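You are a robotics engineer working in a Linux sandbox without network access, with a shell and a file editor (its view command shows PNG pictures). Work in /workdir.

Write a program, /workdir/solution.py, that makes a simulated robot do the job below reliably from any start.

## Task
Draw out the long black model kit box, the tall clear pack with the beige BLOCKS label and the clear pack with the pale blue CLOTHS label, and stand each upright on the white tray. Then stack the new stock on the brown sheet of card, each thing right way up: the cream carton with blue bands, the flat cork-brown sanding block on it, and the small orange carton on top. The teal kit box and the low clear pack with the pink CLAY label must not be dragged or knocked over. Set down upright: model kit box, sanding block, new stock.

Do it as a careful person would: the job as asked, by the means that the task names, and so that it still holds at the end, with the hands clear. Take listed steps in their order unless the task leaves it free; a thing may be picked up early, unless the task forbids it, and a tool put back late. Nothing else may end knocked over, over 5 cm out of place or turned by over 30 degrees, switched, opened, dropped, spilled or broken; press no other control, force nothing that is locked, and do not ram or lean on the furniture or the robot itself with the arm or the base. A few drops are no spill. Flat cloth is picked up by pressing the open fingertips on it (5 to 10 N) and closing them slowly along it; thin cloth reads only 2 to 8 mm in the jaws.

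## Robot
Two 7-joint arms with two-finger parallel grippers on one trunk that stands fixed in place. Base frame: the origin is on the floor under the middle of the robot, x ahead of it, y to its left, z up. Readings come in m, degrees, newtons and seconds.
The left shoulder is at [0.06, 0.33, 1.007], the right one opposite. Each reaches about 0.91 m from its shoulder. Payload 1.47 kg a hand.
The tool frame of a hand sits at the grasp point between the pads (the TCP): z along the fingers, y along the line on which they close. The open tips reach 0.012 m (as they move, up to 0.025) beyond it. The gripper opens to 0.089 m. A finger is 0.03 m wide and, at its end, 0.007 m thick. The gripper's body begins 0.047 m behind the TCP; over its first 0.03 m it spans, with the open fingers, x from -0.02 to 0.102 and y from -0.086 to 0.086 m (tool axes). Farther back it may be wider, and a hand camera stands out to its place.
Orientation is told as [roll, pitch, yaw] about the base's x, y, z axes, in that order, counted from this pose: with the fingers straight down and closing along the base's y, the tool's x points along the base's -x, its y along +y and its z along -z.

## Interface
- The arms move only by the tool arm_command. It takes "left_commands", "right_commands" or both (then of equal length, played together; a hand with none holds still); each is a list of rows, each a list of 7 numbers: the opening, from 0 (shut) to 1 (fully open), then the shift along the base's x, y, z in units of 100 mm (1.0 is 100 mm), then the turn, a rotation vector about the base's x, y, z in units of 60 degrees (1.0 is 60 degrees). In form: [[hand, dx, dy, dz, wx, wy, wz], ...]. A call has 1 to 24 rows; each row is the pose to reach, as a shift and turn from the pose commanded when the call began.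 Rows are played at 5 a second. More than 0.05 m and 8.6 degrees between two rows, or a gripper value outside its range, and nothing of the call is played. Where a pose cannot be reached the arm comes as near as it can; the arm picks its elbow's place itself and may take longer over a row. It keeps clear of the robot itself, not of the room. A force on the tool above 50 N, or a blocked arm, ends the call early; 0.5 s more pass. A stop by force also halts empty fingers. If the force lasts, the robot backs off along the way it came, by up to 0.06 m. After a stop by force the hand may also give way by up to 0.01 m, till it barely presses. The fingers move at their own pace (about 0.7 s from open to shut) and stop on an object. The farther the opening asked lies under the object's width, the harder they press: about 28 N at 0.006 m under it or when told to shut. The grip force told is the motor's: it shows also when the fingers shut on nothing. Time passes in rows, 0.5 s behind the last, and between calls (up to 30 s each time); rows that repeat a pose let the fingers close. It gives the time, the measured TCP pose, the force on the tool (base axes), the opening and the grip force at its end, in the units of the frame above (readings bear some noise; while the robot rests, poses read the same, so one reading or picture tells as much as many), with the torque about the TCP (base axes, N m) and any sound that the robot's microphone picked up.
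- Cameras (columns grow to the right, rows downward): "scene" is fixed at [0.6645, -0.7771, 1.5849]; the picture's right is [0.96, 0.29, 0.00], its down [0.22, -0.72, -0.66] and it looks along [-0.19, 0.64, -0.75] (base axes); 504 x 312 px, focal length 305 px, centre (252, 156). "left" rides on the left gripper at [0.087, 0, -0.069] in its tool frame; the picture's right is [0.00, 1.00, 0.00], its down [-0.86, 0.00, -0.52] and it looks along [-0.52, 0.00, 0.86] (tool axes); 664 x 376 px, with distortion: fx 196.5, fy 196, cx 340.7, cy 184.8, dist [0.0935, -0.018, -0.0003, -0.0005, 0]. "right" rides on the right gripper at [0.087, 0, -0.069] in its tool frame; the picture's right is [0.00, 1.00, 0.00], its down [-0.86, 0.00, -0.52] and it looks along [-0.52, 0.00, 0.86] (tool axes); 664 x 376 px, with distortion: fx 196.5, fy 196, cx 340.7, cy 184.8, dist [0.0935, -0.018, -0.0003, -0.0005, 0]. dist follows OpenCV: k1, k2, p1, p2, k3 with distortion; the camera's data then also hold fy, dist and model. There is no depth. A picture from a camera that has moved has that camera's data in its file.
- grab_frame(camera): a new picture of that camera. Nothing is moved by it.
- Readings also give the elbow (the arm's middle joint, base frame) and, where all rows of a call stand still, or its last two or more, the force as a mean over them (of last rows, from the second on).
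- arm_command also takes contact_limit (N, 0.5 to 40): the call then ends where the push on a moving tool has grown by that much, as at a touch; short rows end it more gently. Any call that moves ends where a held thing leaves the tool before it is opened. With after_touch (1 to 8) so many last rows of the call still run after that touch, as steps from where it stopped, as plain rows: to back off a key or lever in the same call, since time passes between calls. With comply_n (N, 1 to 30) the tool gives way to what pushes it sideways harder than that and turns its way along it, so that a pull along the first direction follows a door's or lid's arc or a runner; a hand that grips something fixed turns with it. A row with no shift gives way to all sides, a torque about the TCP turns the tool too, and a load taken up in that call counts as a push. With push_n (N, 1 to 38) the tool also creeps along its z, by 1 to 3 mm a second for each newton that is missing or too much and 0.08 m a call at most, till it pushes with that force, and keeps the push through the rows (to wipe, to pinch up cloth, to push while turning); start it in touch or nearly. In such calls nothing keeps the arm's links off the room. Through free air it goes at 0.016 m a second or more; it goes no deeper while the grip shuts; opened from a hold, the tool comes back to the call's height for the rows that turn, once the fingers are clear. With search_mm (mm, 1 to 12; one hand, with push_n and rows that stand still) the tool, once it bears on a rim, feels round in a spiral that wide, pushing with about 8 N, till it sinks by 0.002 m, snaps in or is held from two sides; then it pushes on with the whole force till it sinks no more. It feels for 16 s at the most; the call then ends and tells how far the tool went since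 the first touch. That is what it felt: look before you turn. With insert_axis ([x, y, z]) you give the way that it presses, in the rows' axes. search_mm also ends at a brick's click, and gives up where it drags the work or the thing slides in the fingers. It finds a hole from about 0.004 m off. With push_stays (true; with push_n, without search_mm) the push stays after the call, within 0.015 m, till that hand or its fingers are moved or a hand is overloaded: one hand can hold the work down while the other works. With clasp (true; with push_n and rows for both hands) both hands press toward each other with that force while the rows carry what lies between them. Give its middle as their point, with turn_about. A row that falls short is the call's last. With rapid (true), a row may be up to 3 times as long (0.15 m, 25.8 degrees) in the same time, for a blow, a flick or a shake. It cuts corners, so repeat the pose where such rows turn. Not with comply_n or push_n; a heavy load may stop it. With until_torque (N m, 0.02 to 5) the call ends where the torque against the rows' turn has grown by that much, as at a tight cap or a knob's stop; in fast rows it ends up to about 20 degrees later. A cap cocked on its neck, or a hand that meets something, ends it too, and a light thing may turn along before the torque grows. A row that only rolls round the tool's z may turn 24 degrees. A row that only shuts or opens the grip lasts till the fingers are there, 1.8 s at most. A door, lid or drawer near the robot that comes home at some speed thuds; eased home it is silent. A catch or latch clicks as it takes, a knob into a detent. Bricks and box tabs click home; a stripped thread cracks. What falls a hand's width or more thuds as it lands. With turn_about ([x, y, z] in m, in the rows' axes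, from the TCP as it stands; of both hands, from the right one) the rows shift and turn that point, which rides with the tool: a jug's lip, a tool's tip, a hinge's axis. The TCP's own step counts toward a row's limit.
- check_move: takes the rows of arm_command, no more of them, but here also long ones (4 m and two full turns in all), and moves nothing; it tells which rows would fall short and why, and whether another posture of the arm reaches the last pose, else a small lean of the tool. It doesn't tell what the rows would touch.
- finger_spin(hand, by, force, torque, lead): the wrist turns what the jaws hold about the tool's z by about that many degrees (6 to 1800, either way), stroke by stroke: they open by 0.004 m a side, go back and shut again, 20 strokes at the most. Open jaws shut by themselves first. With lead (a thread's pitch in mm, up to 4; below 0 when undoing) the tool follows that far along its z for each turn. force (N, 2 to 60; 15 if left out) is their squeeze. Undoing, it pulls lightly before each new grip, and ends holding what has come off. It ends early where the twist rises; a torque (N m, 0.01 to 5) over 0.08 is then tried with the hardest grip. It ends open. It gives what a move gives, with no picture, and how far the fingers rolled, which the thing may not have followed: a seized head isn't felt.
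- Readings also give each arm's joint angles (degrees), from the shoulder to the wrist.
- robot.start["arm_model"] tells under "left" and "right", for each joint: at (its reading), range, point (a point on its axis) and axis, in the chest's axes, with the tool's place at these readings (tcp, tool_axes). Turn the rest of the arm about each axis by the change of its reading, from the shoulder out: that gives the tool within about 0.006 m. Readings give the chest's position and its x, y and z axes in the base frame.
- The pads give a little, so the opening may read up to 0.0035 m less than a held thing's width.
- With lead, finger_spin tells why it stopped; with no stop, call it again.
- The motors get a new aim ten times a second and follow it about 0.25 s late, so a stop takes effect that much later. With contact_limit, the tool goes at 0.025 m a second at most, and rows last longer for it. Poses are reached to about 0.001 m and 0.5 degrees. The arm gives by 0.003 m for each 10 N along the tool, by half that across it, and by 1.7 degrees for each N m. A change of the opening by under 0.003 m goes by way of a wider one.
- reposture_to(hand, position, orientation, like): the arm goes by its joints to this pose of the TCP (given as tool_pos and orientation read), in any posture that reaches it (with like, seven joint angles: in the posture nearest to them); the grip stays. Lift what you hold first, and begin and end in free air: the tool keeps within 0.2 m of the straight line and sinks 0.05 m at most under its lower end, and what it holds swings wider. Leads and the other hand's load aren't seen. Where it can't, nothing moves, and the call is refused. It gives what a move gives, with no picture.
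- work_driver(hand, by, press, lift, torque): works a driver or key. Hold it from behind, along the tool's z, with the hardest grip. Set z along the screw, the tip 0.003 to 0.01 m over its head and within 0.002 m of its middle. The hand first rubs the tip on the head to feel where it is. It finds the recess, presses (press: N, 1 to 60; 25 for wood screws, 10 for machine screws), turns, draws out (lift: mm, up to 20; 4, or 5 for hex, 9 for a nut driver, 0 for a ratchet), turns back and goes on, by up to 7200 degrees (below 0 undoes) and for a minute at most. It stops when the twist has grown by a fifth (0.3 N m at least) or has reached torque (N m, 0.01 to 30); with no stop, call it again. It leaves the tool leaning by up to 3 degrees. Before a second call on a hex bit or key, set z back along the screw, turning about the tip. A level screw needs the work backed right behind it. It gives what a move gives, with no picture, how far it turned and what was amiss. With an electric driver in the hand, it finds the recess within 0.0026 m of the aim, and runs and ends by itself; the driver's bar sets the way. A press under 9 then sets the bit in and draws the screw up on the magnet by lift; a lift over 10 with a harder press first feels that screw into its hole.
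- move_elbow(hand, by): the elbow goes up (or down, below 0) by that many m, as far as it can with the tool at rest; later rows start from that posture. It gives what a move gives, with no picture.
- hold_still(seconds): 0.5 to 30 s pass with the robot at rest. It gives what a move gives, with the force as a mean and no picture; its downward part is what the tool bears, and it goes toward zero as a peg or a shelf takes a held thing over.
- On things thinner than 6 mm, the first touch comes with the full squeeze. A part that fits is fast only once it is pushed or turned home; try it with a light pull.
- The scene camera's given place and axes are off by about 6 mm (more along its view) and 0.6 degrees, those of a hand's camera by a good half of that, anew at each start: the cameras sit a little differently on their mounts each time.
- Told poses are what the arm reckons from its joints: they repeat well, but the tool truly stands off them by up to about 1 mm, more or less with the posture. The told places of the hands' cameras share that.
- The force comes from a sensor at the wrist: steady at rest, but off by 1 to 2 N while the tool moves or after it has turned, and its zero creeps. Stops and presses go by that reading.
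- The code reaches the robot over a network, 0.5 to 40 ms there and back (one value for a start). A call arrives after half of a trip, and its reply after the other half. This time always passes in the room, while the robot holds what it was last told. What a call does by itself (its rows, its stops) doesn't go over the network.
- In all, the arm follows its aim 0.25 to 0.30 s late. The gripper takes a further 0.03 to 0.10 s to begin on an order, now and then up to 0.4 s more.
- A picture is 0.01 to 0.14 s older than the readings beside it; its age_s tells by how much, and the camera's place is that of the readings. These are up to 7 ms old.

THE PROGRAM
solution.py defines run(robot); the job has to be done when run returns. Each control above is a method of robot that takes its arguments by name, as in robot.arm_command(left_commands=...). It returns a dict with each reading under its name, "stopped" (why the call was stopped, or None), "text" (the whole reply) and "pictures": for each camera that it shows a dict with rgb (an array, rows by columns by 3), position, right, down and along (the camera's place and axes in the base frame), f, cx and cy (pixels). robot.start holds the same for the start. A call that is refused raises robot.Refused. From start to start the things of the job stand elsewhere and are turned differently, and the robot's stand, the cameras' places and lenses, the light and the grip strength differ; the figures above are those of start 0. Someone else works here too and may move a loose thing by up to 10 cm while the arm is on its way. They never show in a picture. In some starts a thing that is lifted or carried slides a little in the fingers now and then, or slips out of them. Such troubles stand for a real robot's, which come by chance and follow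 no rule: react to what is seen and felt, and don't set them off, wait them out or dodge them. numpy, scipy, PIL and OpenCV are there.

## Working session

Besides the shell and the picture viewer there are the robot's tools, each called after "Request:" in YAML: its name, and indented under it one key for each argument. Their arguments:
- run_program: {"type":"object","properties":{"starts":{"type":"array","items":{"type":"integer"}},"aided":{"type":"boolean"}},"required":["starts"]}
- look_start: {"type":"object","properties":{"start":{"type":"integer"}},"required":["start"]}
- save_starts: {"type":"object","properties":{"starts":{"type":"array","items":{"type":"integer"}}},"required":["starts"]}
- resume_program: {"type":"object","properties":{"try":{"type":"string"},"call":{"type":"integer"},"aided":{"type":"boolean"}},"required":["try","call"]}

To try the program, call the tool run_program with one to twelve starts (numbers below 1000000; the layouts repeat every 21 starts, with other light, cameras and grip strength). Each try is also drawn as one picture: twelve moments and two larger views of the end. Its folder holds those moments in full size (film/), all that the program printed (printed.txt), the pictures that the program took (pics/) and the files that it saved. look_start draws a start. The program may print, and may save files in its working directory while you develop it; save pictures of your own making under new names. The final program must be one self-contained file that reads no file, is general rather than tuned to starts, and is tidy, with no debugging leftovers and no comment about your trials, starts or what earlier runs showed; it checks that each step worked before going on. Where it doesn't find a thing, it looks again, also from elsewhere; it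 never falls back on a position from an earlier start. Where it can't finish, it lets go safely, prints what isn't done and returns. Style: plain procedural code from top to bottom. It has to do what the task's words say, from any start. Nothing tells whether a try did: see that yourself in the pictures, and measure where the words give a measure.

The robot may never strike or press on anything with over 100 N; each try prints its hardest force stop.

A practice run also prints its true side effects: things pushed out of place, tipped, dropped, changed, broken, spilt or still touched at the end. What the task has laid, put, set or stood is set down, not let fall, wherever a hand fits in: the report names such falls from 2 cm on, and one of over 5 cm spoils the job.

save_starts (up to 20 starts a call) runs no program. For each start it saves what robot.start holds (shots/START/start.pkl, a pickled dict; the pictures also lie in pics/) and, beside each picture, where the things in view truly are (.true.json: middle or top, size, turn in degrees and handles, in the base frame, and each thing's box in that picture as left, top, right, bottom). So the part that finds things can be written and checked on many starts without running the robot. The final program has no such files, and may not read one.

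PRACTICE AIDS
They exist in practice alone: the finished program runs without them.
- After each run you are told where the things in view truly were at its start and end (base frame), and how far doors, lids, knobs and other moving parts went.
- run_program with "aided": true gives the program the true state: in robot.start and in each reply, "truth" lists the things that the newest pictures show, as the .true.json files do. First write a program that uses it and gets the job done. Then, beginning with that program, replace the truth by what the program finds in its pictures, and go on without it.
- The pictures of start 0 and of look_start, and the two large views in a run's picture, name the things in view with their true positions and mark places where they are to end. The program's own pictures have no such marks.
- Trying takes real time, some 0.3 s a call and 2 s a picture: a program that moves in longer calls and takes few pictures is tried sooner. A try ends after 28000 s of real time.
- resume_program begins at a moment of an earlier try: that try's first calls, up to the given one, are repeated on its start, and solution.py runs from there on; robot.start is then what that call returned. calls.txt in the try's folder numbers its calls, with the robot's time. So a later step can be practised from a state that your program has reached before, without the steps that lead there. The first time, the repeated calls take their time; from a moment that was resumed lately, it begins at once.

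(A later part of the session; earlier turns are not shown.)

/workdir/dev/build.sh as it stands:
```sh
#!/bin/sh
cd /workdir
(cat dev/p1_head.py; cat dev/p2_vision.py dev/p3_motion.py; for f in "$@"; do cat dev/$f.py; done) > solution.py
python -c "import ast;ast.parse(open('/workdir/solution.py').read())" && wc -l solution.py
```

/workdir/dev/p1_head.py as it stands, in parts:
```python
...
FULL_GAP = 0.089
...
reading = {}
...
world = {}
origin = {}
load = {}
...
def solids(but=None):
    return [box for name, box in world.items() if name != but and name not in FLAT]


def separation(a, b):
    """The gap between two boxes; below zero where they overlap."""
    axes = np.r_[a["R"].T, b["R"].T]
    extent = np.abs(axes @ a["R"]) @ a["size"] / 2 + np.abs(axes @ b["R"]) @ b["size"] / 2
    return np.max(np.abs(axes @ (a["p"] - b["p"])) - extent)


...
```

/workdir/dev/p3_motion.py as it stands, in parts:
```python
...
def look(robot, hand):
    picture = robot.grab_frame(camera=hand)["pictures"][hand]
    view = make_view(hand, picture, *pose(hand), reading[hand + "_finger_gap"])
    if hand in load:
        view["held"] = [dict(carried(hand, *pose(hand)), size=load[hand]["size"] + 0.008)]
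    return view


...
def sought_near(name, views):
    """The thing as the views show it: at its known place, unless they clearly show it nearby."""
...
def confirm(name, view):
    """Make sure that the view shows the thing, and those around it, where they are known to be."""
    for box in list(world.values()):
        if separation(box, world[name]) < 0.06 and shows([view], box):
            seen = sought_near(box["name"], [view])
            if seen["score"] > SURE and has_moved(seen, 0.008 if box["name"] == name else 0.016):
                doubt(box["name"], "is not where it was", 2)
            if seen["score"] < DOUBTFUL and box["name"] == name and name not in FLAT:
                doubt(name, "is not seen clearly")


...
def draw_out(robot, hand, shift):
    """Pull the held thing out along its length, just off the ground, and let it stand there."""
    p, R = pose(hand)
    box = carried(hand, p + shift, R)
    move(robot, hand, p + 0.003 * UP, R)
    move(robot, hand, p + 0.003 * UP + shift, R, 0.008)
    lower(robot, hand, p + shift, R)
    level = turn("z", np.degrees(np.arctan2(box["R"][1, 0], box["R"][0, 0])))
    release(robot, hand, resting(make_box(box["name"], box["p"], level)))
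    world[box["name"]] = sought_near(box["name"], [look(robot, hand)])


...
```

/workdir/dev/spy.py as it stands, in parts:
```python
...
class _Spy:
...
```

```bash
cd /workdir && cp -r dev dev_old2 && python - <<'E'
p='dev/p3_motion.py'; s=open(p).read()
s=s.replace('''    for box in list(world.values()):
        if separation(box, world[name]) < 0.06''','''    for box in [world[name]] + solids(name):
        if separation(box, world[name]) < 0.06''')
s=s.replace('''    world[box["name"]] = sought_near(box["name"], [look(robot, hand)])''','''    world[box["name"]] = origin[box["name"]] = sought_near(box["name"], [look(robot, hand)])''')
open(p,'w').write(s)
E
cat > dev/drop.py <<'E'

_dropped=set(); _rng=None
_old=_Spy.__getattr__
def _ga(s,m):
    f=_old(s,m)
    def g(**k):
        global _rng,_which
        if _rng is None:
            _rng=np.random.default_rng(int(s.start['pictures']['left']['rgb'].sum())); _which=(('blocks',),('cloths',),(),())[_rng.integers(4)]+('cream','cork','orange')
        if m=='arm_command':
            h='left' if 'left_commands' in k else 'right'; rows=k[h+'_commands']
            if h in load and load[h]['name'] in _which and load[h]['name'] not in _dropped and np.hypot(*rows[-1][1:3])>0.5:
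                n=load[h]['name']; _dropped.add(n); at=int(_rng.uniform(0.15,0.9)*len(rows))
                w=min(1,(reading[h+'_finger_gap']+0.008)/FULL_GAP)
                k[h+'_commands']=[r if i<at else [w]+r[1:] for i,r in enumerate(rows[:at+5])]
                r=f(**k); t=_T.get(n); _ev.append(f"DROP:{n}:{t['p'].tolist()}:tilt{t['tilt']}"); return r
        return f(**k)
    return g
_Spy.__getattr__=_ga
E
cat dev/quiet.py; dev/build.sh spy drop
```

```text
import builtins
_log=open('log.txt','w')
def print(*a): builtins.print(*a,file=_log,flush=True)
1296 solution.py
```

Request:
run_program:
  starts: [76,77,78,79,80,81,82,83,84,85,86,87]
  aided: true

```text
start 76: the program ran to its end; ended at 187 s after 92 calls; force stops 0; side effects: block pack tipped; block pack was dropped, not set down; sanding block pack was let fall 11 cm into its place; picture: runs/012_start76/film.png
truly, at the start (base frame, m): model kit box middle [0.47, -0.028, 0.892], turned -90.0 degrees; drying tray middle [0.51, -0.361, 0.806], turned 0.0 degrees; sanding block pack middle [0.455, -0.096, 0.859], turned -90.0 degrees; cloth pack middle [0.465, -0.156, 0.844], turned -90.0 degrees; putty box middle [0.399, 0.196, 0.838], turned -102.0 degrees; cardboard sheet middle [0.5, -0.05, 0.802], turned 0.0 degrees; sanding block middle [0.57, 0.283, 0.815], turned 3.0 degrees; sanding sponge pack middle [0.42, 0.499, 0.822], turned -136.0 degrees; model kit box middle [0.53, 0.055, 0.894], turned -90.0 degrees; clay pack middle [0.47, -0.215, 0.823], turned 0.0 degrees; cockpit print middle [0.74, -0.08, 0.918], turned -90.0 degrees; turret print middle [0.74, -0.018, 0.921], turned -90.0 degrees; printed cockpit middle [0.72, 0.16, 0.814], turned -70.0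 degrees
truly, at the end (base frame, m): model kit box middle [0.508, -0.423, 0.892], turned -89.0 degrees; drying tray middle [0.51, -0.361, 0.806], turned 0.0 degrees; sanding block pack middle [0.453, -0.042, 0.864], turned -91.0 degrees; cloth pack middle [0.465, -0.161, 0.844], turned -89.0 degrees; putty box middle [0.399, 0.196, 0.838], turned -102.0 degrees; cardboard sheet middle [0.5, -0.05, 0.802], turned 0.0 degrees; sanding block middle [0.57, 0.283, 0.815], turned 3.0 degrees; sanding sponge pack middle [0.42, 0.499, 0.822], turned -136.0 degrees; model kit box middle [0.53, 0.055, 0.894], turned -91.0 degrees; clay pack middle [0.47, -0.219, 0.823], turned 0.0 degrees; support raft middle [0.4, -0.6, 0.812], turned -90.0 degrees; printed hull middle [0.5, -0.65, 0.815], turned -90.0 degrees; printed cockpit middle [0.67, 0.42, 0.812], turned -90.0 degrees; printed collar middle [0.67, 0.51, 0.813], turned -50.0 degrees
truly, parts that move: curing chamber door turns from 0 (shut) to 115 (open) degrees: 0 at the start, 0 to 0 on the way, 0 at the end; kitchen scale tare button slides from 0 (shut) to 2 (open) mm: -0 at the start, -0 to -0 on the way, -0 at the end
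Looking again: the BLOCKS pack slipped out of the fingers
Looking again: stopped in row 2 (right hand): the held thing left the tool; the commanded pose is now the meas
Not found: the BLOCKS pack
Not done: the BLOCKS pack on the tray; the CLOTHS pack on the tray; the cream carton on the card; the sanding 
EV thud@58 | calls 92 real 368

start 77: the program ran to its end; ended at 205 s after 117 calls; force stops 0; side effects: none; picture: runs/012_start77/film.png
truly, at the start (base frame, m): model kit box middle [0.57, 0.072, 0.892], turned -90.0 degrees; drying tray middle [0.61, -0.261, 0.806], turned 0.0 degrees; sanding block pack middle [0.555, 0.004, 0.859], turned -90.0 degrees; cloth pack middle [0.565, -0.056, 0.844], turned -90.0 degrees; putty box middle [0.525, 0.511, 0.838], turned -11.0 degrees; cardboard sheet middle [0.6, 0.05, 0.802], turned 0.0 degrees; sanding block middle [0.67, 0.256, 0.815], turned -5.0 degrees; sanding sponge pack middle [0.664, 0.627, 0.822], turned -113.0 degrees; model kit box middle [0.63, 0.155, 0.894], turned -90.0 degrees; clay pack middle [0.57, -0.115, 0.823], turned 0.0 degrees
truly, at the end (base frame, m): model kit box middle [0.489, 0.065, 0.892], turned -88.0 degrees; drying tray middle [0.61, -0.261, 0.806], turned 0.0 degrees; sanding block pack middle [0.555, 0.002, 0.859], turned -88.0 degrees; cloth pack middle [0.565, -0.056, 0.844], turned -89.0 degrees; putty box middle [0.525, 0.511, 0.838], turned -11.0 degrees; cardboard sheet middle [0.6, 0.05, 0.802], turned 0.0 degrees; sanding block middle [0.67, 0.256, 0.815], turned -5.0 degrees; sanding sponge pack middle [0.664, 0.627, 0.822], turned -113.0 degrees; model kit box middle [0.63, 0.155, 0.894], turned -90.0 degrees; clay pack middle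 [0.57, -0.115, 0.823], turned 0.0 degrees; support raft middle [0.5, -0.5, 0.812], turned -90.0 degrees
Looking again: the fingers met something on their way round the black kit box
Looking again: the fingers met something on their way round the black kit box
Looking again: the fingers met something on their way round the black kit box
Looking again: the fingers met something on their way round the black kit box
Looking again: the fingers met something on their way round the black kit box
Looking again: the fingers met something on their way round the black kit box
Looking again: the fingers met something on their way round the black kit box
Not done: the black kit box on the tray; the BLOCKS pack on the tray; the CLOTHS pack on the tray; the cream c
EV | calls 117 real 390

start 78: the program ran to its end; ended at 202 s after 120 calls; force stops 0; side effects: block pack tipped; block pack was dropped, not set down; sanding block pack was let fall 13 cm into its place; picture: runs/012_start78/film.png
truly, at the start (base frame, m): model kit box middle [0.47, 0.022, 0.892], turned -90.0 degrees; drying tray middle [0.51, -0.311, 0.806], turned 0.0 degrees; sanding block pack middle [0.455, -0.046, 0.859], turned -90.0 degrees; cloth pack middle [0.465, -0.106, 0.844], turned -90.0 degrees; putty box middle [0.465, 0.392, 0.838], turned -172.0 degrees; cardboard sheet middle [0.5, 0.0, 0.802], turned 0.0 degrees; sanding block middle [0.563, 0.213, 0.815], turned -165.0 degrees; sanding sponge pack middle [0.443, 0.484, 0.822], turned 103.0 degrees; model kit box middle [0.53, 0.105, 0.894], turned -90.0 degrees; clay pack middle [0.47, -0.165, 0.823], turned 0.0 degrees; cockpit print middle [0.74, -0.03, 0.918], turned -90.0 degrees; printed turret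 middle [0.72, 0.29, 0.817], turned -70.0 degrees; printed cockpit middle [0.72, 0.21, 0.814], turned -70.0 degrees; steel parts tray middle [0.72, 0.25, 0.81], turned -88.0 degrees; turret print middle [0.74, 0.032, 0.921], turned -90.0 degrees
truly, at the end (base frame, m): model kit box middle [0.511, -0.377, 0.892], turned -91.0 degrees; drying tray middle [0.51, -0.311, 0.806], turned 0.0 degrees; sanding block pack middle [0.647, -0.249, 0.839], turned 9.0 degrees; cloth pack middle [0.465, -0.106, 0.844], turned -90.0 degrees; putty box middle [0.465, 0.392, 0.838], turned -172.0 degrees; cardboard sheet middle [0.5, 0.0, 0.802], turned 0.0 degrees; sanding block middle [0.563, 0.213, 0.815], turned -165.0 degrees; sanding sponge pack middle [0.443, 0.484, 0.822], turned 103.0 degrees; model kit box middle [0.53, 0.105, 0.894], turned -90.0 degrees; clay pack middle [0.47, -0.165, 0.823], turned 0.0 degrees; support raft middle [0.4, -0.55, 0.812], turned -90.0 degrees; printed hull middle [0.5, -0.6, 0.815], turned -90.0 degrees; printed cockpit middle [0.67, 0.47, 0.812], turned -90.0 degrees; masking tape middle [0.64, -0.575, 0.809], turned -90.0 degrees
truly, parts that move: curing chamber door turns from 0 (shut) to 115 (open) degrees: 0 at the start, 0 to 0 on the way, 0 at the end; kitchen scale tare button slides from 0 (shut) to 2 (open) mm: -0 at the start, -0 to -0 on the way, -0 at the end
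Looking again: the BLOCKS pack slipped out of the fingers
Looking again: the BLOCKS pack slipped out of the fingers
Looking again: the BLOCKS pack has fallen over
Looking again: the BLOCKS pack has fallen over
Looking again: the BLOCKS pack has fallen over
Looking again: the BLOCKS pack has fallen over
Looking again: the BLOCKS pack has fallen over
Looking again: the BLOCKS pack has fallen over
Not done: the BLOCKS pack on the tray; the CLOTHS pack on the tray; the cream carton on the card; the sanding 
EV slide:blocks:-110 thud@76 DROP:blocks:[0.647, -0.249, 0.839]:tilt96 | calls 120 real 371

start 79: the program ran to its end; ended at 318 s after 220 calls; force stops 0; side effects: putty box tipped; putty box was dropped, not set down; putty box was let fall 22 cm into its place; picture: runs/012_start79/film.png
truly, at the start (base frame, m): model kit box middle [0.52, 0.022, 0.892], turned -90.0 degrees; drying tray middle [0.56, -0.311, 0.806], turned 0.0 degrees; sanding block pack middle [0.653, -0.095, 0.859], turned -11.0 degrees; cloth pack middle [0.472, -0.073, 0.844], turned -79.0 degrees; putty box middle [0.448, 0.354, 0.838], turned -147.0 degrees; cardboard sheet middle [0.55, 0.0, 0.802], turned 0.0 degrees; sanding block middle [0.617, 0.311, 0.815], turned -122.0 degrees; sanding sponge pack middle [0.431, 0.545, 0.822], turned 30.0 degrees; model kit box middle [0.58, 0.105, 0.894], turned -90.0 degrees; clay pack middle [0.52, -0.166, 0.823], turned 0.0 degrees
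truly, at the end (base frame, m): model kit box middle [0.559, -0.374, 0.892], turned -90.0 degrees; drying tray middle [0.56, -0.312, 0.806], turned 0.0 degrees; sanding block pack middle [0.63, -0.242, 0.859], turned -90.0 degrees; cloth pack middle [0.49, -0.261, 0.844], turned 1.0 degrees; putty box middle [0.544, -0.018, 0.839], turned -173.0 degrees; cardboard sheet middle [0.549, -0.001, 0.802], turned 0.0 degrees; sanding block middle [0.617, 0.311, 0.815], turned -122.0 degrees; sanding sponge pack middle [0.431, 0.545, 0.822], turned 30.0 degrees; model kit box middle [0.58, 0.104, 0.894], turned -90.0 degrees; clay pack middle [0.519, -0.167, 0.823], turned 0.0 degrees; support raft middle [0.45, -0.55, 0.812], turned -90.0 degrees; printed hull middle [0.55, -0.6, 0.815], turned -90.0 degrees
truly, parts that move: curing chamber door turns from 0 (shut) to 115 (open) degrees: 0 at the start, 0 to 0 on the way, 0 at the end; kitchen scale tare button slides from 0 (shut) to 2 (open) mm: -0 at the start, -0 to -0 on the way, -0 at the end
ck slipped out of the fingers
Looking again: the cream carton slipped out of the fingers
Looking again: the cream carton has fallen over
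Looking again: the cream carton has fallen over
Looking again: the left hand fell short of its goal
Looking again: the left hand fell short of its goal
Looking again: the left hand fell short of its goal
Looking again: the left hand fell short of its goal
Looking again: the left hand fell short of its goal
Looking again: the left hand fell short of its goal
Looking again: the left hand fell short of its goal
Looking again: the left hand fell short of its goal
Looking again: the left hand fell short of its goal
Looking again: the left hand fell short of its goal
Looking again: the left hand fell short of its goal
Looking again: the left hand fell short of its goal
Looking again: the left hand fell short of its goal
Looking again: the left hand fell short of its goal
Looking again: the left hand fell short of its goal
Looking again: the left hand fell short of its goal
Looking again: the left hand fell short of its goal
Looking again: the left hand fell short of its goal
Looking again: the left hand fell short of its goal
Looking again: the left hand fell short of its goal
Looking again: the left hand fell short of its goal
Looking again: the left hand fell short of its goal
Looking again: the left hand fell short of its goal
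Looking again: the left hand fell short of its goal
Looking again: the left hand fell short of its goal
Looking again: the left hand fell short of its goal
Looking again: the left hand fell short of its goal
Looking again: the left hand fell short of its goal
Looking again: the left hand fell short of its goal
Looking again: the left hand fell short of its goal
Looking again: the left hand fell short of its goal
Looking again: the left hand fell short of its goal
Looking again: the left hand fell short of its goal
Looking again: the left hand fell short of its goal
Looking again: the left hand fell short of its goal
Looking again: the left hand fell short of its goal
Looking again: the left hand fell short of its goal
Looking again: the left hand fell short of its goal
Looking again: the left hand fell short of its goal
Looking again: the left hand fell short of its goal
Not done: the cream carton on the card; the sanding block on the cream carton; the orange carton on the sandin
EV DROP:blocks:[0.645, -0.098, 0.859]:tilt0 slide:blocks:-127 DROP:cream:[0.544, -0.018, 0.839]:tilt90 | calls 220 real 530

start 80: the program ran to its end; ended at 302 s after 213 calls; force stops 0; side effects: putty box tipped; putty box was dropped, not set down; putty box was let fall 22 cm into its place; picture: runs/012_start80/film.png
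truly, at the start (base frame, m): model kit box middle [0.52, 0.022, 0.892], turned -90.0 degrees; drying tray middle [0.56, -0.311, 0.806], turned 0.0 degrees; sanding block pack middle [0.505, -0.046, 0.859], turned -90.0 degrees; cloth pack middle [0.515, -0.106, 0.844], turned -90.0 degrees; putty box middle [0.532, 0.257, 0.838], turned 85.0 degrees; cardboard sheet middle [0.55, 0.0, 0.802], turned 0.0 degrees; sanding block middle [0.638, 0.23, 0.815], turned -67.0 degrees; sanding sponge pack middle [0.472, 0.523, 0.822], turned -59.0 degrees; model kit box middle [0.58, 0.105, 0.894], turned -90.0 degrees; clay pack middle [0.52, -0.165, 0.823], turned 0.0 degrees
truly, at the end (base frame, m): model kit box middle [0.559, -0.377, 0.892], turned -90.0 degrees; drying tray middle [0.56, -0.311, 0.806], turned 0.0 degrees; sanding block pack middle [0.631, -0.241, 0.859], turned -90.0 degrees; cloth pack middle [0.489, -0.241, 0.844], turned -90.0 degrees; putty box middle [0.572, -0.013, 0.839], turned 0.0 degrees; cardboard sheet middle [0.55, 0.0, 0.802], turned 0.0 degrees; sanding block middle [0.638, 0.23, 0.815], turned -67.0 degrees; sanding sponge pack middle [0.472, 0.523, 0.822], turned -59.0 degrees; model kit box middle [0.58, 0.105, 0.894], turned -90.0 degrees; clay pack middle [0.519, -0.169, 0.823], turned 0.0 degrees; support raft middle [0.45, -0.55, 0.812], turned -90.0 degrees; printed hull middle [0.55, -0.6, 0.815], turned -90.0 degrees
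truly, parts that move: curing chamber door turns from 0 (shut) to 115 (open) degrees: 0 at the start, 0 to 0 on the way, 0 at the end
ton is not where it was
Looking again: the cream carton slipped out of the fingers
Looking again: the cream carton has fallen over
Looking again: the cream carton has fallen over
Looking again: the left hand fell short of its goal
Looking again: the left hand fell short of its goal
Looking again: the left hand fell short of its goal
Looking again: the left hand fell short of its goal
Looking again: the left hand fell short of its goal
Looking again: the left hand fell short of its goal
Looking again: the left hand fell short of its goal
Looking again: the left hand fell short of its goal
Looking again: the left hand fell short of its goal
Looking again: the left hand fell short of its goal
Looking again: the left hand fell short of its goal
Looking again: the left hand fell short of its goal
Looking again: the left hand fell short of its goal
Looking again: the left hand fell short of its goal
Looking again: the left hand fell short of its goal
Looking again: the left hand fell short of its goal
Looking again: the left hand fell short of its goal
Looking again: the left hand fell short of its goal
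Looking again: the left hand fell short of its goal
Looking again: the left hand fell short of its goal
Looking again: the left hand fell short of its goal
Looking again: the left hand fell short of its goal
Looking again: the left hand fell short of its goal
Looking again: the left hand fell short of its goal
Looking again: the left hand fell short of its goal
Looking again: the left hand fell short of its goal
Looking again: the left hand fell short of its goal
Looking again: the left hand fell short of its goal
Looking again: the left hand fell short of its goal
Looking again: the left hand fell short of its goal
Looking again: the left hand fell short of its goal
Looking again: the left hand fell short of its goal
Looking again: the left hand fell short of its goal
Looking again: the left hand fell short of its goal
Looking again: the left hand fell short of its goal
Looking again: the left hand fell short of its goal
Looking again: the left hand fell short of its goal
Looking again: the left hand fell short of its goal
Looking again: the left hand fell short of its goal
Looking again: the left hand fell short of its goal
Not done: the cream carton on the card; the sanding block on the cream carton; the orange carton on the sandin
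EV slide:blocks:6 cream~62mm@grasp cream cream~14mm@review thud@108 DROP:cream:[0.572, -0.013, 0.839]:tilt90 | calls 213 real 508

start 81: the program ran to its end; ended at 212 s after 128 calls; force stops 0; side effects: blue pack tipped; blue pack was dropped, not set down; cloth pack was let fall 16 cm into its place; picture: runs/012_start81/film.png
truly, at the start (base frame, m): model kit box middle [0.57, 0.022, 0.892], turned -90.0 degrees; drying tray middle [0.61, -0.311, 0.806], turned 0.0 degrees; sanding block pack middle [0.555, -0.046, 0.859], turned -90.0 degrees; cloth pack middle [0.565, -0.106, 0.844], turned -90.0 degrees; putty box middle [0.487, 0.254, 0.838], turned -9.0 degrees; cardboard sheet middle [0.6, 0.0, 0.802], turned 0.0 degrees; sanding block middle [0.672, 0.379, 0.815], turned 21.0 degrees; sanding sponge pack middle [0.486, 0.401, 0.822], turned -29.0 degrees; model kit box middle [0.63, 0.105, 0.894], turned -90.0 degrees; clay pack middle [0.57, -0.165, 0.823], turned 0.0 degrees
truly, at the end (base frame, m): model kit box middle [0.609, -0.374, 0.892], turned -90.0 degrees; drying tray middle [0.61, -0.311, 0.806], turned 0.0 degrees; sanding block pack middle [0.68, -0.239, 0.859], turned -90.0 degrees; cloth pack middle [0.558, -0.085, 0.834], turned -82.0 degrees; putty box middle [0.487, 0.254, 0.838], turned -9.0 degrees; cardboard sheet middle [0.6, 0.0, 0.802], turned 0.0 degrees; sanding block middle [0.672, 0.379, 0.815], turned 21.0 degrees; sanding sponge pack middle [0.486, 0.401, 0.822], turned -29.0 degrees; model kit box middle [0.63, 0.105, 0.894], turned -90.0 degrees; clay pack middle [0.569, -0.17, 0.823], turned 0.0 degrees; support raft middle [0.5, -0.55, 0.812], turned -90.0 degrees; printed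 hull middle [0.6, -0.6, 0.815], turned -90.0 degrees
Looking again: the CLOTHS pack slipped out of the fingers
Looking again: the CLOTHS pack has fallen over
Looking again: the CLOTHS pack has fallen over
Looking again: the CLOTHS pack has fallen over
Looking again: the CLOTHS pack has fallen over
Looking again: the CLOTHS pack has fallen over
Looking again: the CLOTHS pack has fallen over
Looking again: the CLOTHS pack has fallen over
Not done: the CLOTHS pack on the tray; the cream carton on the card; the sanding block on the cream carton; th
EV thud@78 DROP:cloths:[0.558, -0.085, 0.834]:tilt90 | calls 128 real 410

start 82: the program ran to its end; ended at 694 s after 364 calls; force stops 0; side effects: blue pack was dropped, not set down; cloth pack was let fall 10 cm into its place; picture: runs/012_start82/film.png
truly, at the start (base frame, m): model kit box middle [0.47, 0.072, 0.892], turned -90.0 degrees; drying tray middle [0.51, -0.261, 0.806], turned 0.0 degrees; sanding block pack middle [0.592, -0.049, 0.859], turned -90.0 degrees; cloth pack middle [0.465, -0.056, 0.844], turned -90.0 degrees; putty box middle [0.481, 0.531, 0.838], turned -173.0 degrees; cardboard sheet middle [0.5, 0.05, 0.802], turned 0.0 degrees; sanding block middle [0.516, 0.332, 0.815], turned 150.0 degrees; sanding sponge pack middle [0.39, 0.283, 0.822], turned 7.0 degrees; model kit box middle [0.53, 0.155, 0.894], turned -90.0 degrees; clay pack middle [0.47, -0.118, 0.823], turned 0.0 degrees; printed cockpit middle [0.72, 0.26, 0.814], turned -70.0 degrees; steel parts tray middle [0.72, 0.3, 0.81], turned -88.0 degrees; turret print middle [0.74, 0.082, 0.921], turned -90.0 degrees; printed turret middle [0.72, 0.34, 0.817], turned -70.0 degrees; loaded build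 plate middle [0.74, 0.05, 0.856], turned -90.0 degrees; cockpit print middle [0.74, 0.02, 0.918], turned -90.0 degrees
truly, at the end (base frame, m): model kit box middle [0.507, -0.323, 0.892], turned -89.0 degrees; drying tray middle [0.51, -0.261, 0.806], turned 0.0 degrees; sanding block pack middle [0.58, -0.189, 0.859], turned -90.0 degrees; cloth pack middle [0.455, -0.129, 0.882], turned -107.0 degrees; putty box middle [0.481, 0.531, 0.838], turned -173.0 degrees; cardboard sheet middle [0.5, 0.05, 0.802], turned 0.0 degrees; sanding block middle [0.516, 0.332, 0.815], turned 150.0 degrees; sanding sponge pack middle [0.39, 0.283, 0.822], turned 7.0 degrees; model kit box middle [0.53, 0.155, 0.894], turned -90.0 degrees; clay pack middle [0.472, -0.111, 0.824], turned -6.0 degrees; support raft middle [0.4, -0.5, 0.812], turned -90.0 degrees; printed hull middle [0.5, -0.55, 0.815], turned -90.0 degrees; masking tape middle [0.64, -0.525, 0.809], turned -90.0 degrees; printed cockpit middle [0.67, 0.52, 0.812], turned -90.0 degrees
truly, parts that move: curing chamber door turns from 0 (shut) to 115 (open) degrees: 0 at the start, 0 to 0 on the way, 0 at the end
Looking again: the CLOTHS pack slipped out of the fingers
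Looking again: the CLOTHS pack slipped out of the fingers
Looking again: the CLOTHS pack is not between the fingers
Looking again: the CLOTHS pack is not between the fingers
Looking again: the CLOTHS pack is not between the fingers
Looking again: the CLOTHS pack is not between the fingers
Looking again: the CLOTHS pack is not between the fingers
Looking again: the CLOTHS pack is not between the fingers
Not done: the CLOTHS pack on the tray; the cream carton on the card; the sanding block on the cream carton; th
EV slide:cloths:6 thud@96 clay~7mm@put_down tray DROP:cloths:[0.455, -0.129, 0.882]:tilt11 | calls 364 real 1168

start 83: the program ran to its end; ended at 217 s after 128 calls; force stops 0; side effects: blue pack tipped; blue pack was dropped, not set down; cloth pack was let fall 16 cm into its place; picture: runs/012_start83/film.png
truly, at the start (base frame, m): model kit box middle [0.52, -0.028, 0.892], turned -90.0 degrees; drying tray middle [0.56, -0.361, 0.806], turned 0.0 degrees; sanding block pack middle [0.505, -0.096, 0.859], turned -90.0 degrees; cloth pack middle [0.515, -0.156, 0.844], turned -90.0 degrees; putty box middle [0.613, 0.342, 0.838], turned 34.0 degrees; cardboard sheet middle [0.55, -0.05, 0.802], turned 0.0 degrees; sanding block middle [0.61, 0.19, 0.815], turned -131.0 degrees; sanding sponge pack middle [0.562, 0.524, 0.822], turned -10.0 degrees; model kit box middle [0.58, 0.055, 0.894], turned -90.0 degrees; clay pack middle [0.52, -0.215, 0.823], turned 0.0 degrees; printed turret middle [0.77, 0.24, 0.817], turned -70.0 degrees; printed cockpit middle [0.77, 0.16, 0.814], turned -70.0 degrees; steel parts tray middle [0.77, 0.2, 0.81], turned -88.0 degrees
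truly, at the end (base frame, m): model kit box middle [0.559, -0.423, 0.892], turned -90.0 degrees; drying tray middle [0.56, -0.361, 0.806], turned 0.0 degrees; sanding block pack middle [0.629, -0.291, 0.859], turned -90.0 degrees; cloth pack middle [0.5, -0.324, 0.834], turned 26.0 degrees; putty box middle [0.613, 0.342, 0.838], turned 34.0 degrees; cardboard sheet middle [0.55, -0.05, 0.802], turned 0.0 degrees; sanding block middle [0.61, 0.19, 0.815], turned -131.0 degrees; sanding sponge pack middle [0.562, 0.524, 0.822], turned -10.0 degrees; model kit box middle [0.58, 0.055, 0.894], turned -90.0 degrees; clay pack middle [0.519, -0.215, 0.823], turned 0.0 degrees; support raft middle [0.45, -0.6, 0.812], turned -90.0 degrees; printed hull middle [0.55, -0.65, 0.815], turned -90.0 degrees
truly, parts that move: curing chamber door turns from 0 (shut) to 115 (open) degrees: 0 at the start, 0 to 0 on the way, 0 at the end; kitchen scale tare button slides from 0 (shut) to 2 (open) mm: -0 at the start, -0 to -0 on the way, -0 at the end
Looking again: the CLOTHS pack slipped out of the fingers
Looking again: the CLOTHS pack has fallen over
Looking again: the CLOTHS pack has fallen over
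Looking again: the CLOTHS pack has fallen over
Looking again: the CLOTHS pack has fallen over
Looking again: the CLOTHS pack has fallen over
Looking again: the CLOTHS pack has fallen over
Looking again: the CLOTHS pack has fallen over
Not done: the CLOTHS pack on the tray; the cream carton on the card; the sanding block on the cream carton; th
EV thud@78 DROP:cloths:[0.5, -0.324, 0.834]:tilt90 | calls 128 real 389

start 84: the program ran to its end; ended at 275 s after 196 calls; force stops 0; side effects: putty box tipped; putty box was dropped, not set down; putty box was let fall 22 cm into its place; picture: runs/012_start84/film.png
truly, at the start (base frame, m): model kit box middle [0.52, -0.028, 0.892], turned -90.0 degrees; drying tray middle [0.56, -0.361, 0.806], turned 0.0 degrees; sanding block pack middle [0.505, -0.096, 0.859], turned -90.0 degrees; cloth pack middle [0.515, -0.156, 0.844], turned -90.0 degrees; putty box middle [0.465, 0.347, 0.838], turned 14.0 degrees; cardboard sheet middle [0.55, -0.05, 0.802], turned 0.0 degrees; sanding block middle [0.605, 0.182, 0.815], turned 66.0 degrees; sanding sponge pack middle [0.493, 0.492, 0.822], turned -123.0 degrees; model kit box middle [0.58, 0.055, 0.894], turned -90.0 degrees; clay pack middle [0.52, -0.215, 0.823], turned 0.0 degrees; cockpit print middle [0.79, -0.08, 0.918], turned -90.0 degrees
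truly, at the end (base frame, m): model kit box middle [0.56, -0.422, 0.892], turned -90.0 degrees; drying tray middle [0.56, -0.361, 0.806], turned 0.0 degrees; sanding block pack middle [0.63, -0.289, 0.859], turned -90.0 degrees; cloth pack middle [0.49, -0.287, 0.844], turned -90.0 degrees; putty box middle [0.528, -0.074, 0.839], turned 22.0 degrees; cardboard sheet middle [0.55, -0.05, 0.802], turned 0.0 degrees; sanding sponge pack middle [0.493, 0.492, 0.822], turned -123.0 degrees; model kit box middle [0.58, 0.055, 0.894], turned -90.0 degrees; clay pack middle [0.52, -0.216, 0.823], turned 0.0 degrees; support raft middle [0.45, -0.6, 0.812], turned -90.0 degrees; printed hull middle [0.55, -0.65, 0.815], turned -90.0 degrees
truly, parts that move: curing chamber door turns from 0 (shut) to 115 (open) degrees: 0 at the start, 0 to 0 on the way, 0 at the end; kitchen scale tare button slides from 0 (shut) to 2 (open) mm: -0 at the start, -0 to -0 on the way, -0 at the end
Looking again: the cream carton slipped out of the fingers
Looking again: the cream carton has fallen over
Looking again: the cream carton has fallen over
Looking again: the left hand fell short of its goal
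Looking again: the left hand fell short of its goal
Looking again: the left hand fell short of its goal
Looking again: the left hand fell short of its goal
Looking again: the left hand fell short of its goal
Looking again: the left hand fell short of its goal
Looking again: the left hand fell short of its goal
Looking again: the left hand fell short of its goal
Looking again: the left hand fell short of its goal
Looking again: the left hand fell short of its goal
Looking again: the left hand fell short of its goal
Looking again: the left hand fell short of its goal
Looking again: the left hand fell short of its goal
Looking again: the left hand fell short of its goal
Looking again: the left hand fell short of its goal
Looking again: the left hand fell short of its goal
Looking again: the left hand fell short of its goal
Looking again: the left hand fell short of its goal
Looking again: the left hand fell short of its goal
Looking again: the left hand fell short of its goal
Looking again: the left hand fell short of its goal
Looking again: the left hand fell short of its goal
Looking again: the left hand fell short of its goal
Looking again: the left hand fell short of its goal
Looking again: the left hand fell short of its goal
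Looking again: the left hand fell short of its goal
Looking again: the left hand fell short of its goal
Looking again: the left hand fell short of its goal
Looking again: the left hand fell short of its goal
Looking again: the left hand fell short of its goal
Looking again: the left hand fell short of its goal
Looking again: the left hand fell short of its goal
Looking again: the left hand fell short of its goal
Looking again: the left hand fell short of its goal
Looking again: the left hand fell short of its goal
Looking again: the left hand fell short of its goal
Looking again: the left hand fell short of its goal
Looking again: the left hand fell short of its goal
Looking again: the left hand fell short of its goal
Looking again: the left hand fell short of its goal
Looking again: the left hand fell short of its goal
Not done: the cream carton on the card; the sanding block on the cream carton; the orange carton on the sandin
EV thud@97 DROP:cream:[0.528, -0.074, 0.839]:tilt90 | calls 196 real 458

start 85: the program ran to its end; ended at 456 s after 258 calls; force stops 0; side effects: putty box tipped; putty box was dropped, not set down; putty box was let fall 16 cm into its place; picture: runs/012_start85/film.png
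truly, at the start (base frame, m): model kit box middle [0.52, 0.022, 0.892], turned -90.0 degrees; drying tray middle [0.56, -0.311, 0.806], turned 0.0 degrees; sanding block pack middle [0.484, -0.08, 0.859], turned 71.0 degrees; cloth pack middle [0.612, -0.083, 0.844], turned 0.0 degrees; putty box middle [0.545, 0.29, 0.838], turned -89.0 degrees; cardboard sheet middle [0.55, 0.0, 0.802], turned 0.0 degrees; sanding block middle [0.643, 0.267, 0.815], turned -88.0 degrees; sanding sponge pack middle [0.506, 0.495, 0.822], turned 168.0 degrees; model kit box middle [0.58, 0.105, 0.894], turned -90.0 degrees; clay pack middle [0.52, -0.166, 0.823], turned 0.0 degrees; printed cockpit middle [0.77, 0.21, 0.814], turned -70.0 degrees; turret print middle [0.79, 0.032, 0.921], turned -90.0 degrees; steel parts tray middle [0.77, 0.25, 0.81], turned -88.0 degrees; printed turret middle [0.77, 0.29, 0.817], turned -70.0 degrees; loaded build plate middle [0.79, 0.0, 0.856], turned -90.0 degrees; cockpit print middle [0.79, -0.03, 0.918], turned -90.0 degrees
truly, at the end (base frame, m): model kit box middle [0.559, -0.374, 0.892], turned -90.0 degrees; drying tray middle [0.56, -0.311, 0.806], turned 0.0 degrees; sanding block pack middle [0.63, -0.238, 0.859], turned 90.0 degrees; cloth pack middle [0.492, -0.263, 0.844], turned 0.0 degrees; putty box middle [0.516, -0.037, 0.842], turned 0.0 degrees; cardboard sheet middle [0.55, 0.0, 0.802], turned 0.0 degrees; sanding block middle [0.517, -0.036, 0.895], turned 0.0 degrees; sanding sponge pack middle [0.516, -0.035, 0.932], turned 90.0 degrees; model kit box middle [0.58, 0.105, 0.894], turned -90.0 degrees; clay pack middle [0.52, -0.166, 0.823], turned 0.0 degrees; support raft middle [0.45, -0.55, 0.812], turned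 -90.0 degrees; printed hull middle [0.55, -0.6, 0.815], turned -90.0 degrees
truly, parts that move: curing chamber door turns from 0 (shut) to 115 (open) degrees: 0 at the start, 0 to 0 on the way, 0 at the end
Looking again: the cream carton slipped out of the fingers
Looking again: the sanding block slipped out of the fingers
Looking again: the orange carton slipped out of the fingers
The job is done.
EV DROP:cream:[0.488, -0.023, 0.871]:tilt134 cream~52mm@review slide:cork:46 DROP:cork:[0.59, 0.14, 1.0]:tilt0 slide:cork:-45 thud@195 DROP:orange:[0.491, 0.202, 0.822]:tilt0 orange~15mm@slide_clear orange orange~17mm@slide_clear orange orange~7mm@grasp orange | calls 258 real 753

start 86: the program ran to its end; ended at 258 s after 139 calls; force stops 0; side effects: kit tender is still touched; picture: runs/012_start86/film.png
truly, at the start (base frame, m): model kit box middle [0.47, -0.028, 0.892], turned -90.0 degrees; drying tray middle [0.51, -0.361, 0.806], turned 0.0 degrees; sanding block pack middle [0.455, -0.096, 0.859], turned -90.0 degrees; cloth pack middle [0.465, -0.156, 0.844], turned -90.0 degrees; putty box middle [0.532, 0.433, 0.838], turned -67.0 degrees; cardboard sheet middle [0.5, -0.05, 0.802], turned 0.0 degrees; sanding block middle [0.544, 0.175, 0.815], turned 8.0 degrees; sanding sponge pack middle [0.42, 0.235, 0.822], turned 29.0 degrees; model kit box middle [0.53, 0.055, 0.894], turned -90.0 degrees; clay pack middle [0.47, -0.215, 0.823], turned 0.0 degrees; cockpit print middle [0.74, -0.08, 0.918], turned -90.0 degrees; turret print middle [0.74, -0.018, 0.921], turned -90.0 degrees; loaded build plate middle [0.74, -0.05, 0.856], turned -90.0 degrees
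truly, at the end (base frame, m): model kit box middle [0.374, -0.5, 1.077], turned -90.0 degrees; drying tray middle [0.51, -0.361, 0.806], turned 0.0 degrees; sanding block pack middle [0.455, -0.097, 0.859], turned -90.0 degrees; cloth pack middle [0.465, -0.156, 0.844], turned -90.0 degrees; putty box middle [0.532, 0.433, 0.838], turned -67.0 degrees; cardboard sheet middle [0.5, -0.05, 0.802], turned 0.0 degrees; sanding block middle [0.544, 0.175, 0.815], turned 8.0 degrees; sanding sponge pack middle [0.42, 0.235, 0.822], turned 29.0 degrees; model kit box middle [0.53, 0.055, 0.894], turned -90.0 degrees; clay pack middle [0.47, -0.215, 0.823], turned 0.0 degrees; support raft middle [0.4, -0.6, 0.812], turned -90.0 degrees; printed hull middle [0.5, -0.65, 0.815], turned -90.0 degrees; printed cockpit middle [0.67, 0.42, 0.812], turned -90.0 degrees; printed collar middle [0.67, 0.51, 0.813], turned -50.0 degrees
truly, parts that move: curing chamber door turns from 0 (shut) to 115 (open) degrees: 0 at the start, 0 to 0 on the way, 0 at the end
Looking again: nothing was felt under the black kit box
Looking again: nothing was felt under the black kit box
Looking again: nothing was felt under the black kit box
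Looking again: nothing was felt under the black kit box
Looking again: nothing was felt under the black kit box
Looking again: nothing was felt under the black kit box
Looking again: nothing was felt under the black kit box
While clearing the hands: nothing was felt under the black kit box
Not done: the black kit box on the tray; the BLOCKS pack on the tray; the CLOTHS pack on the tray; the cream c
EV | calls 139 real 512

start 87: the program ran to its end; ended at 217 s after 130 calls; force stops 0; side effects: blue pack tipped; blue pack was dropped, not set down; cloth pack was let fall 16 cm into its place; picture: runs/012_start87/film.png
truly, at the start (base frame, m): model kit box middle [0.52, 0.022, 0.892], turned -90.0 degrees; drying tray middle [0.56, -0.311, 0.806], turned 0.0 degrees; sanding block pack middle [0.505, -0.046, 0.859], turned -90.0 degrees; cloth pack middle [0.515, -0.106, 0.844], turned -90.0 degrees; putty box middle [0.572, 0.265, 0.838], turned -22.0 degrees; cardboard sheet middle [0.55, 0.0, 0.802], turned 0.0 degrees; sanding block middle [0.627, 0.402, 0.815], turned 80.0 degrees; sanding sponge pack middle [0.441, 0.385, 0.822], turned 34.0 degrees; model kit box middle [0.58, 0.105, 0.894], turned -90.0 degrees; clay pack middle [0.52, -0.165, 0.823], turned 0.0 degrees; cockpit print middle [0.79, -0.03, 0.918], turned -90.0 degrees; loaded build plate middle [0.79, 0.0, 0.856], turned -90.0 degrees; turret print middle [0.79, 0.032, 0.921], turned -90.0 degrees; printed cockpit middle [0.77, 0.21, 0.814], turned -70.0 degrees; steel parts tray middle [0.77, 0.25, 0.81], turned -88.0 degrees; printed turret middle [0.77, 0.29, 0.817], turned -70.0 degrees
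truly, at the end (base frame, m): model kit box middle [0.559, -0.374, 0.892], turned -90.0 degrees; drying tray middle [0.56, -0.311, 0.806], turned 0.0 degrees; sanding block pack middle [0.631, -0.239, 0.859], turned -90.0 degrees; cloth pack middle [0.516, -0.083, 0.834], turned -62.0 degrees; putty box middle [0.572, 0.265, 0.838], turned -22.0 degrees; cardboard sheet middle [0.55, 0.0, 0.802], turned 0.0 degrees; sanding block middle [0.627, 0.402, 0.815], turned 80.0 degrees; sanding sponge pack middle [0.441, 0.385, 0.822], turned 34.0 degrees; model kit box middle [0.58, 0.105, 0.894], turned -90.0 degrees; clay pack middle [0.519, -0.169, 0.823], turned 0.0 degrees; support raft middle [0.45, -0.55, 0.812], turned -90.0 degrees; printed hull middle [0.55, -0.6, 0.815], turned -90.0 degrees
truly, parts that move: curing chamber door turns from 0 (shut) to 115 (open) degrees: 0 at the start, 0 to 0 on the way, 0 at the end
Looking again: the CLOTHS pack slipped out of the fingers
Looking again: the CLOTHS pack has fallen over
Looking again: the CLOTHS pack has fallen over
Looking again: the CLOTHS pack has fallen over
Looking again: the CLOTHS pack has fallen over
Looking again: the CLOTHS pack has fallen over
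Looking again: the CLOTHS pack has fallen over
Looking again: the CLOTHS pack has fallen over
Not done: the CLOTHS pack on the tray; the cream carton on the card; the sanding block on the cream carton; th
EV thud@80 DROP:cloths:[0.516, -0.083, 0.834]:tilt90 | calls 130 real 402
```

```bash
cd /workdir && awk '/advance black/{f++} f>=1 && f<=3' runs/012_start77/log.txt | cut -c1-210 | grep -v "shot\|sought_near c" | head -60
```

```text
advance black
      G black ([-0.111, 0.0, 0.052], [0.0, 0.0, -1.0], 0.089, np.float64(0.076))
 grasp black
    19 65.6 r [0.4591, 0.063, 1.0593] [-0.1, -0.1, -176.7] F [-3.0, -0.3, -0.9] [0.04, -0.46, -0.04] g 0.0888 0.1 
    20 66.6 r [0.4587, 0.0624, 1.0359] [-0.1, -0.2, -177.2] F [-3.1, -0.6, -0.8] [0.09, -0.46, -0.03] g 0.0888 0.0 
      V sought_near black black 0.84 [-5, -1, 0] -0.1
      V sought_near teal teal 0.86 [-1, -1, 1] -0.1
      V sought_near blocks blocks 0.45 [-3, 0, 0] 3.6
    22 68.3 r [0.4582, 0.0646, 1.0147] [0.4, -0.1, -176.7] F [-2.9, -0.4, -0.9] [0.07, -0.43, -0.02] g 0.0888 0.2 
    23 70.6 r [0.4588, 0.0647, 0.991] [-0.2, 0.2, -176.8] F [0.1, 0.0, 1.1] [0.1, -0.02, -0.03] g 0.0888 0.1 stopped in row 9 (right hand): the force on the tool changed by as much as 
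## Looking again: the fingers met something on their way round the black kit box
 review
    24 71.8 r [0.4585, 0.064, 1.06] [-0.1, 0.2, -176.8] F [-0.2, -0.1, -0.4] [0.02, -0.02, 0.0] g 0.0888 0.1 
    25 73.6 r [0.3227, 0.1674, 1.0699] [0.2, 18.0, -175.2] F [0.5, -0.4, 0.3] [0.05, 0.08, 0.02] g 0.0888 0.1 
    27 75.3 r [0.4142, 0.0428, 1.0701] [-0.2, 17.9, -155.1] F [0.6, -0.4, -0.1] [0.06, 0.07, 0.02] g 0.0888 0.1 
    29 77.1 r [0.4497, -0.1054, 1.0693] [0.1, 18.1, -135.1] F [0.6, -0.6, 0.2] [0.07, 0.08, 0.03] g 0.0888 0.1 
      V sought_near teal teal 0.77 [0, -1, 1] 0.2
      V sought_near black black 0.74 [0, -1, 0] -0.3
      V sought_near blocks blocks 0.78 [0, -1, 0] 0.6
      W review ('teal', [-1, -3, 1], -0.1) ('black', [-1, -2, 0], 3.0) ('blocks', [0, -1, 0], 0.6) ('cloths', [-1, -1, 0], -0.3) ('clay', [-1, -2, -3], 0.0) ('cream', [0, -2, 0], -0.2) ('cork', [0, -2, 0], -0.6
advance black
      G black ([-0.11, -0.0, 0.052], [0.0, 0.0, -1.0], 0.089, np.float64(0.076))
 grasp black
    31 83.0 r [0.4576, 0.0649, 1.06] [0.1, -0.2, -176.8] F [0.0, 0.0, -0.2] [-0.01, 0.01, 0.01] g 0.0888 0.1 
    32 84.0 r [0.4596, 0.0643, 1.0357] [0.0, -0.1, -177.3] F [0.0, -0.1, 0.3] [0.0, 0.0, 0.0] g 0.0888 0.0 
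      V sought_near black black 0.88 [-5, -1, 0] -0.1
      V sought_near teal teal 0.85 [-1, -2, 1] -0.2
      V sought_near blocks blocks 0.5 [-2, -2, 0] -0.0
    34 85.5 r [0.4583, 0.0639, 1.0147] [-0.1, 0.5, -176.8] F [0.1, -0.4, 0.1] [0.05, 0.01, -0.01] g 0.0888 0.1 
    35 87.8 r [0.4591, 0.0646, 0.991] [-0.3, 0.0, -176.7] F [0.0, 0.7, 1.1] [-0.04, 0.03, 0.01] g 0.0888 0.1 stopped in row 9 (right hand): the force on the tool changed by as much as 
## Looking again: the fingers met something on their way round the black kit box
 review
    36 89.0 r [0.4586, 0.0638, 1.0594] [-0.1, 0.0, -176.7] F [0.1, 0.5, -0.2] [-0.07, 0.01, 0.0] g 0.0888 0.0 
    37 91.0 r [0.3228, 0.1669, 1.0709] [-0.2, 18.0, -175.1] F [0.9, -0.2, -0.3] [0.03, 0.13, 0.01] g 0.0888 0.0 
    39 92.7 r [0.4144, 0.043, 1.0697] [0.1, 18.2, -155.1] F [0.3, 0.0, -0.1] [0.0, 0.04, 0.01] g 0.0888 0.2 
    41 94.5 r [0.4495, -0.1049, 1.0697] [0.0, 17.9, -135.2] F [1.0, -0.2, 0.0] [0.04, 0.15, 0.05] g 0.0888 0.0 
      V sought_near teal teal 0.8 [0, -1, 1] 0.4
      V sought_near black black 0.76 [0, -1, 0] -0.2
      V sought_near blocks blocks 0.79 [0, -1, 0] 1.3
      W review ('teal', [-1, -3, 1], -0.1) ('black', [-1, -2, 0], 2.9) ('blocks', [0, -1, 0], 1.3) ('cloths', [0, -1, 0], -0.3) ('clay', [-1, -2, -3], 0.0) ('cream', [0, -2, 0], -0.2) ('cork', [0, -2, 0], -0.6)
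advance black
      G black ([-0.111, 0.0, 0.052], [0.0, 0.0, -1.0], 0.089, np.float64(0.076))
 grasp black
    43 98.6 r [0.4591, 0.064, 1.06] [-0.1, -0.2, -176.9] F [0.1, 0.0, -0.1] [-0.02, 0.0, 0.0] g 0.0888 0.0 
    44 99.6 r [0.4584, 0.0646, 1.0344] [0.0, 0.1, -177.4] F [-0.2, -0.2, 0.2] [0.02, -0.02, 0.01] g 0.0888 0.1 
      V sought_near black black 0.86 [-5, -1, 0] -0.1
      V sought_near teal teal 0.85 [-1, -1, 1] -0.1
      V sought_near blocks blocks 0.5 [-1, -2, 0] -0.2
    46 101.1 r [0.4588, 0.0637, 1.0153] [0.0, 0.1, -176.9] F [0.1, 0.0, 0.1] [-0.01, 0.01, 0.0] g 0.0888 0.2 
    47 103.5 r [0.4594, 0.0644, 0.991] [-0.2, 0.1, -176.8] F [-0.3, -0.1, 1.3] [0.11, 0.04, 0.02] g 0.0888 0.0 stopped in row 9 (right hand): the force on the tool changed by as much as 
## Looking again: the fingers met something on their way round the black kit box
 review
    48 104.7 r [0.4584, 0.0643, 1.0595] [0.0, 0.2, -176.9] F [-0.1, 0.3, 0.0] [-0.03, -0.01, 0.0] g 0.0888 0.1 
    49 106.5 r [0.3243, 0.1664, 1.0702] [-0.2, 17.6, -175.3] F [0.4, -0.1, 0.0] [0.02, 0.05, 0.01] g 0.0888 0.0 
    51 108.2 r [0.4142, 0.0433, 1.0705] [0.2, 18.1, -154.9] F [0.5, -0.2, 0.1] [0.03, 0.08, 0.02] g 0.0888 0.1 
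    53 109.9 r [0.45, -0.1059, 1.0692] [0.0, 18.2, -134.7] F [0.8, -0.2, -0.1] [0.04, 0.12, 0.03] g 0.0888 0.0 
      V sought_near teal teal 0.8 [0, -1, 1] 0.3
      V sought_near black black 0.72 [-1, -1, 0] -0.3
      V sought_near blocks blocks 0.78 [0, -1, 0] -0.1
      W review ('teal', [-1, -3, 1], -0.1) ('black', [-1, -2, 0], 2.9) ('blocks', [0, -1, 0], -0.1) ('cloths', [-1, -1, 0], -0.4) ('clay', [-1, -2, -3], 0.0) ('cream', [0, -2, 0], -0.2) ('cork', [0, -2, 0], -0.
```

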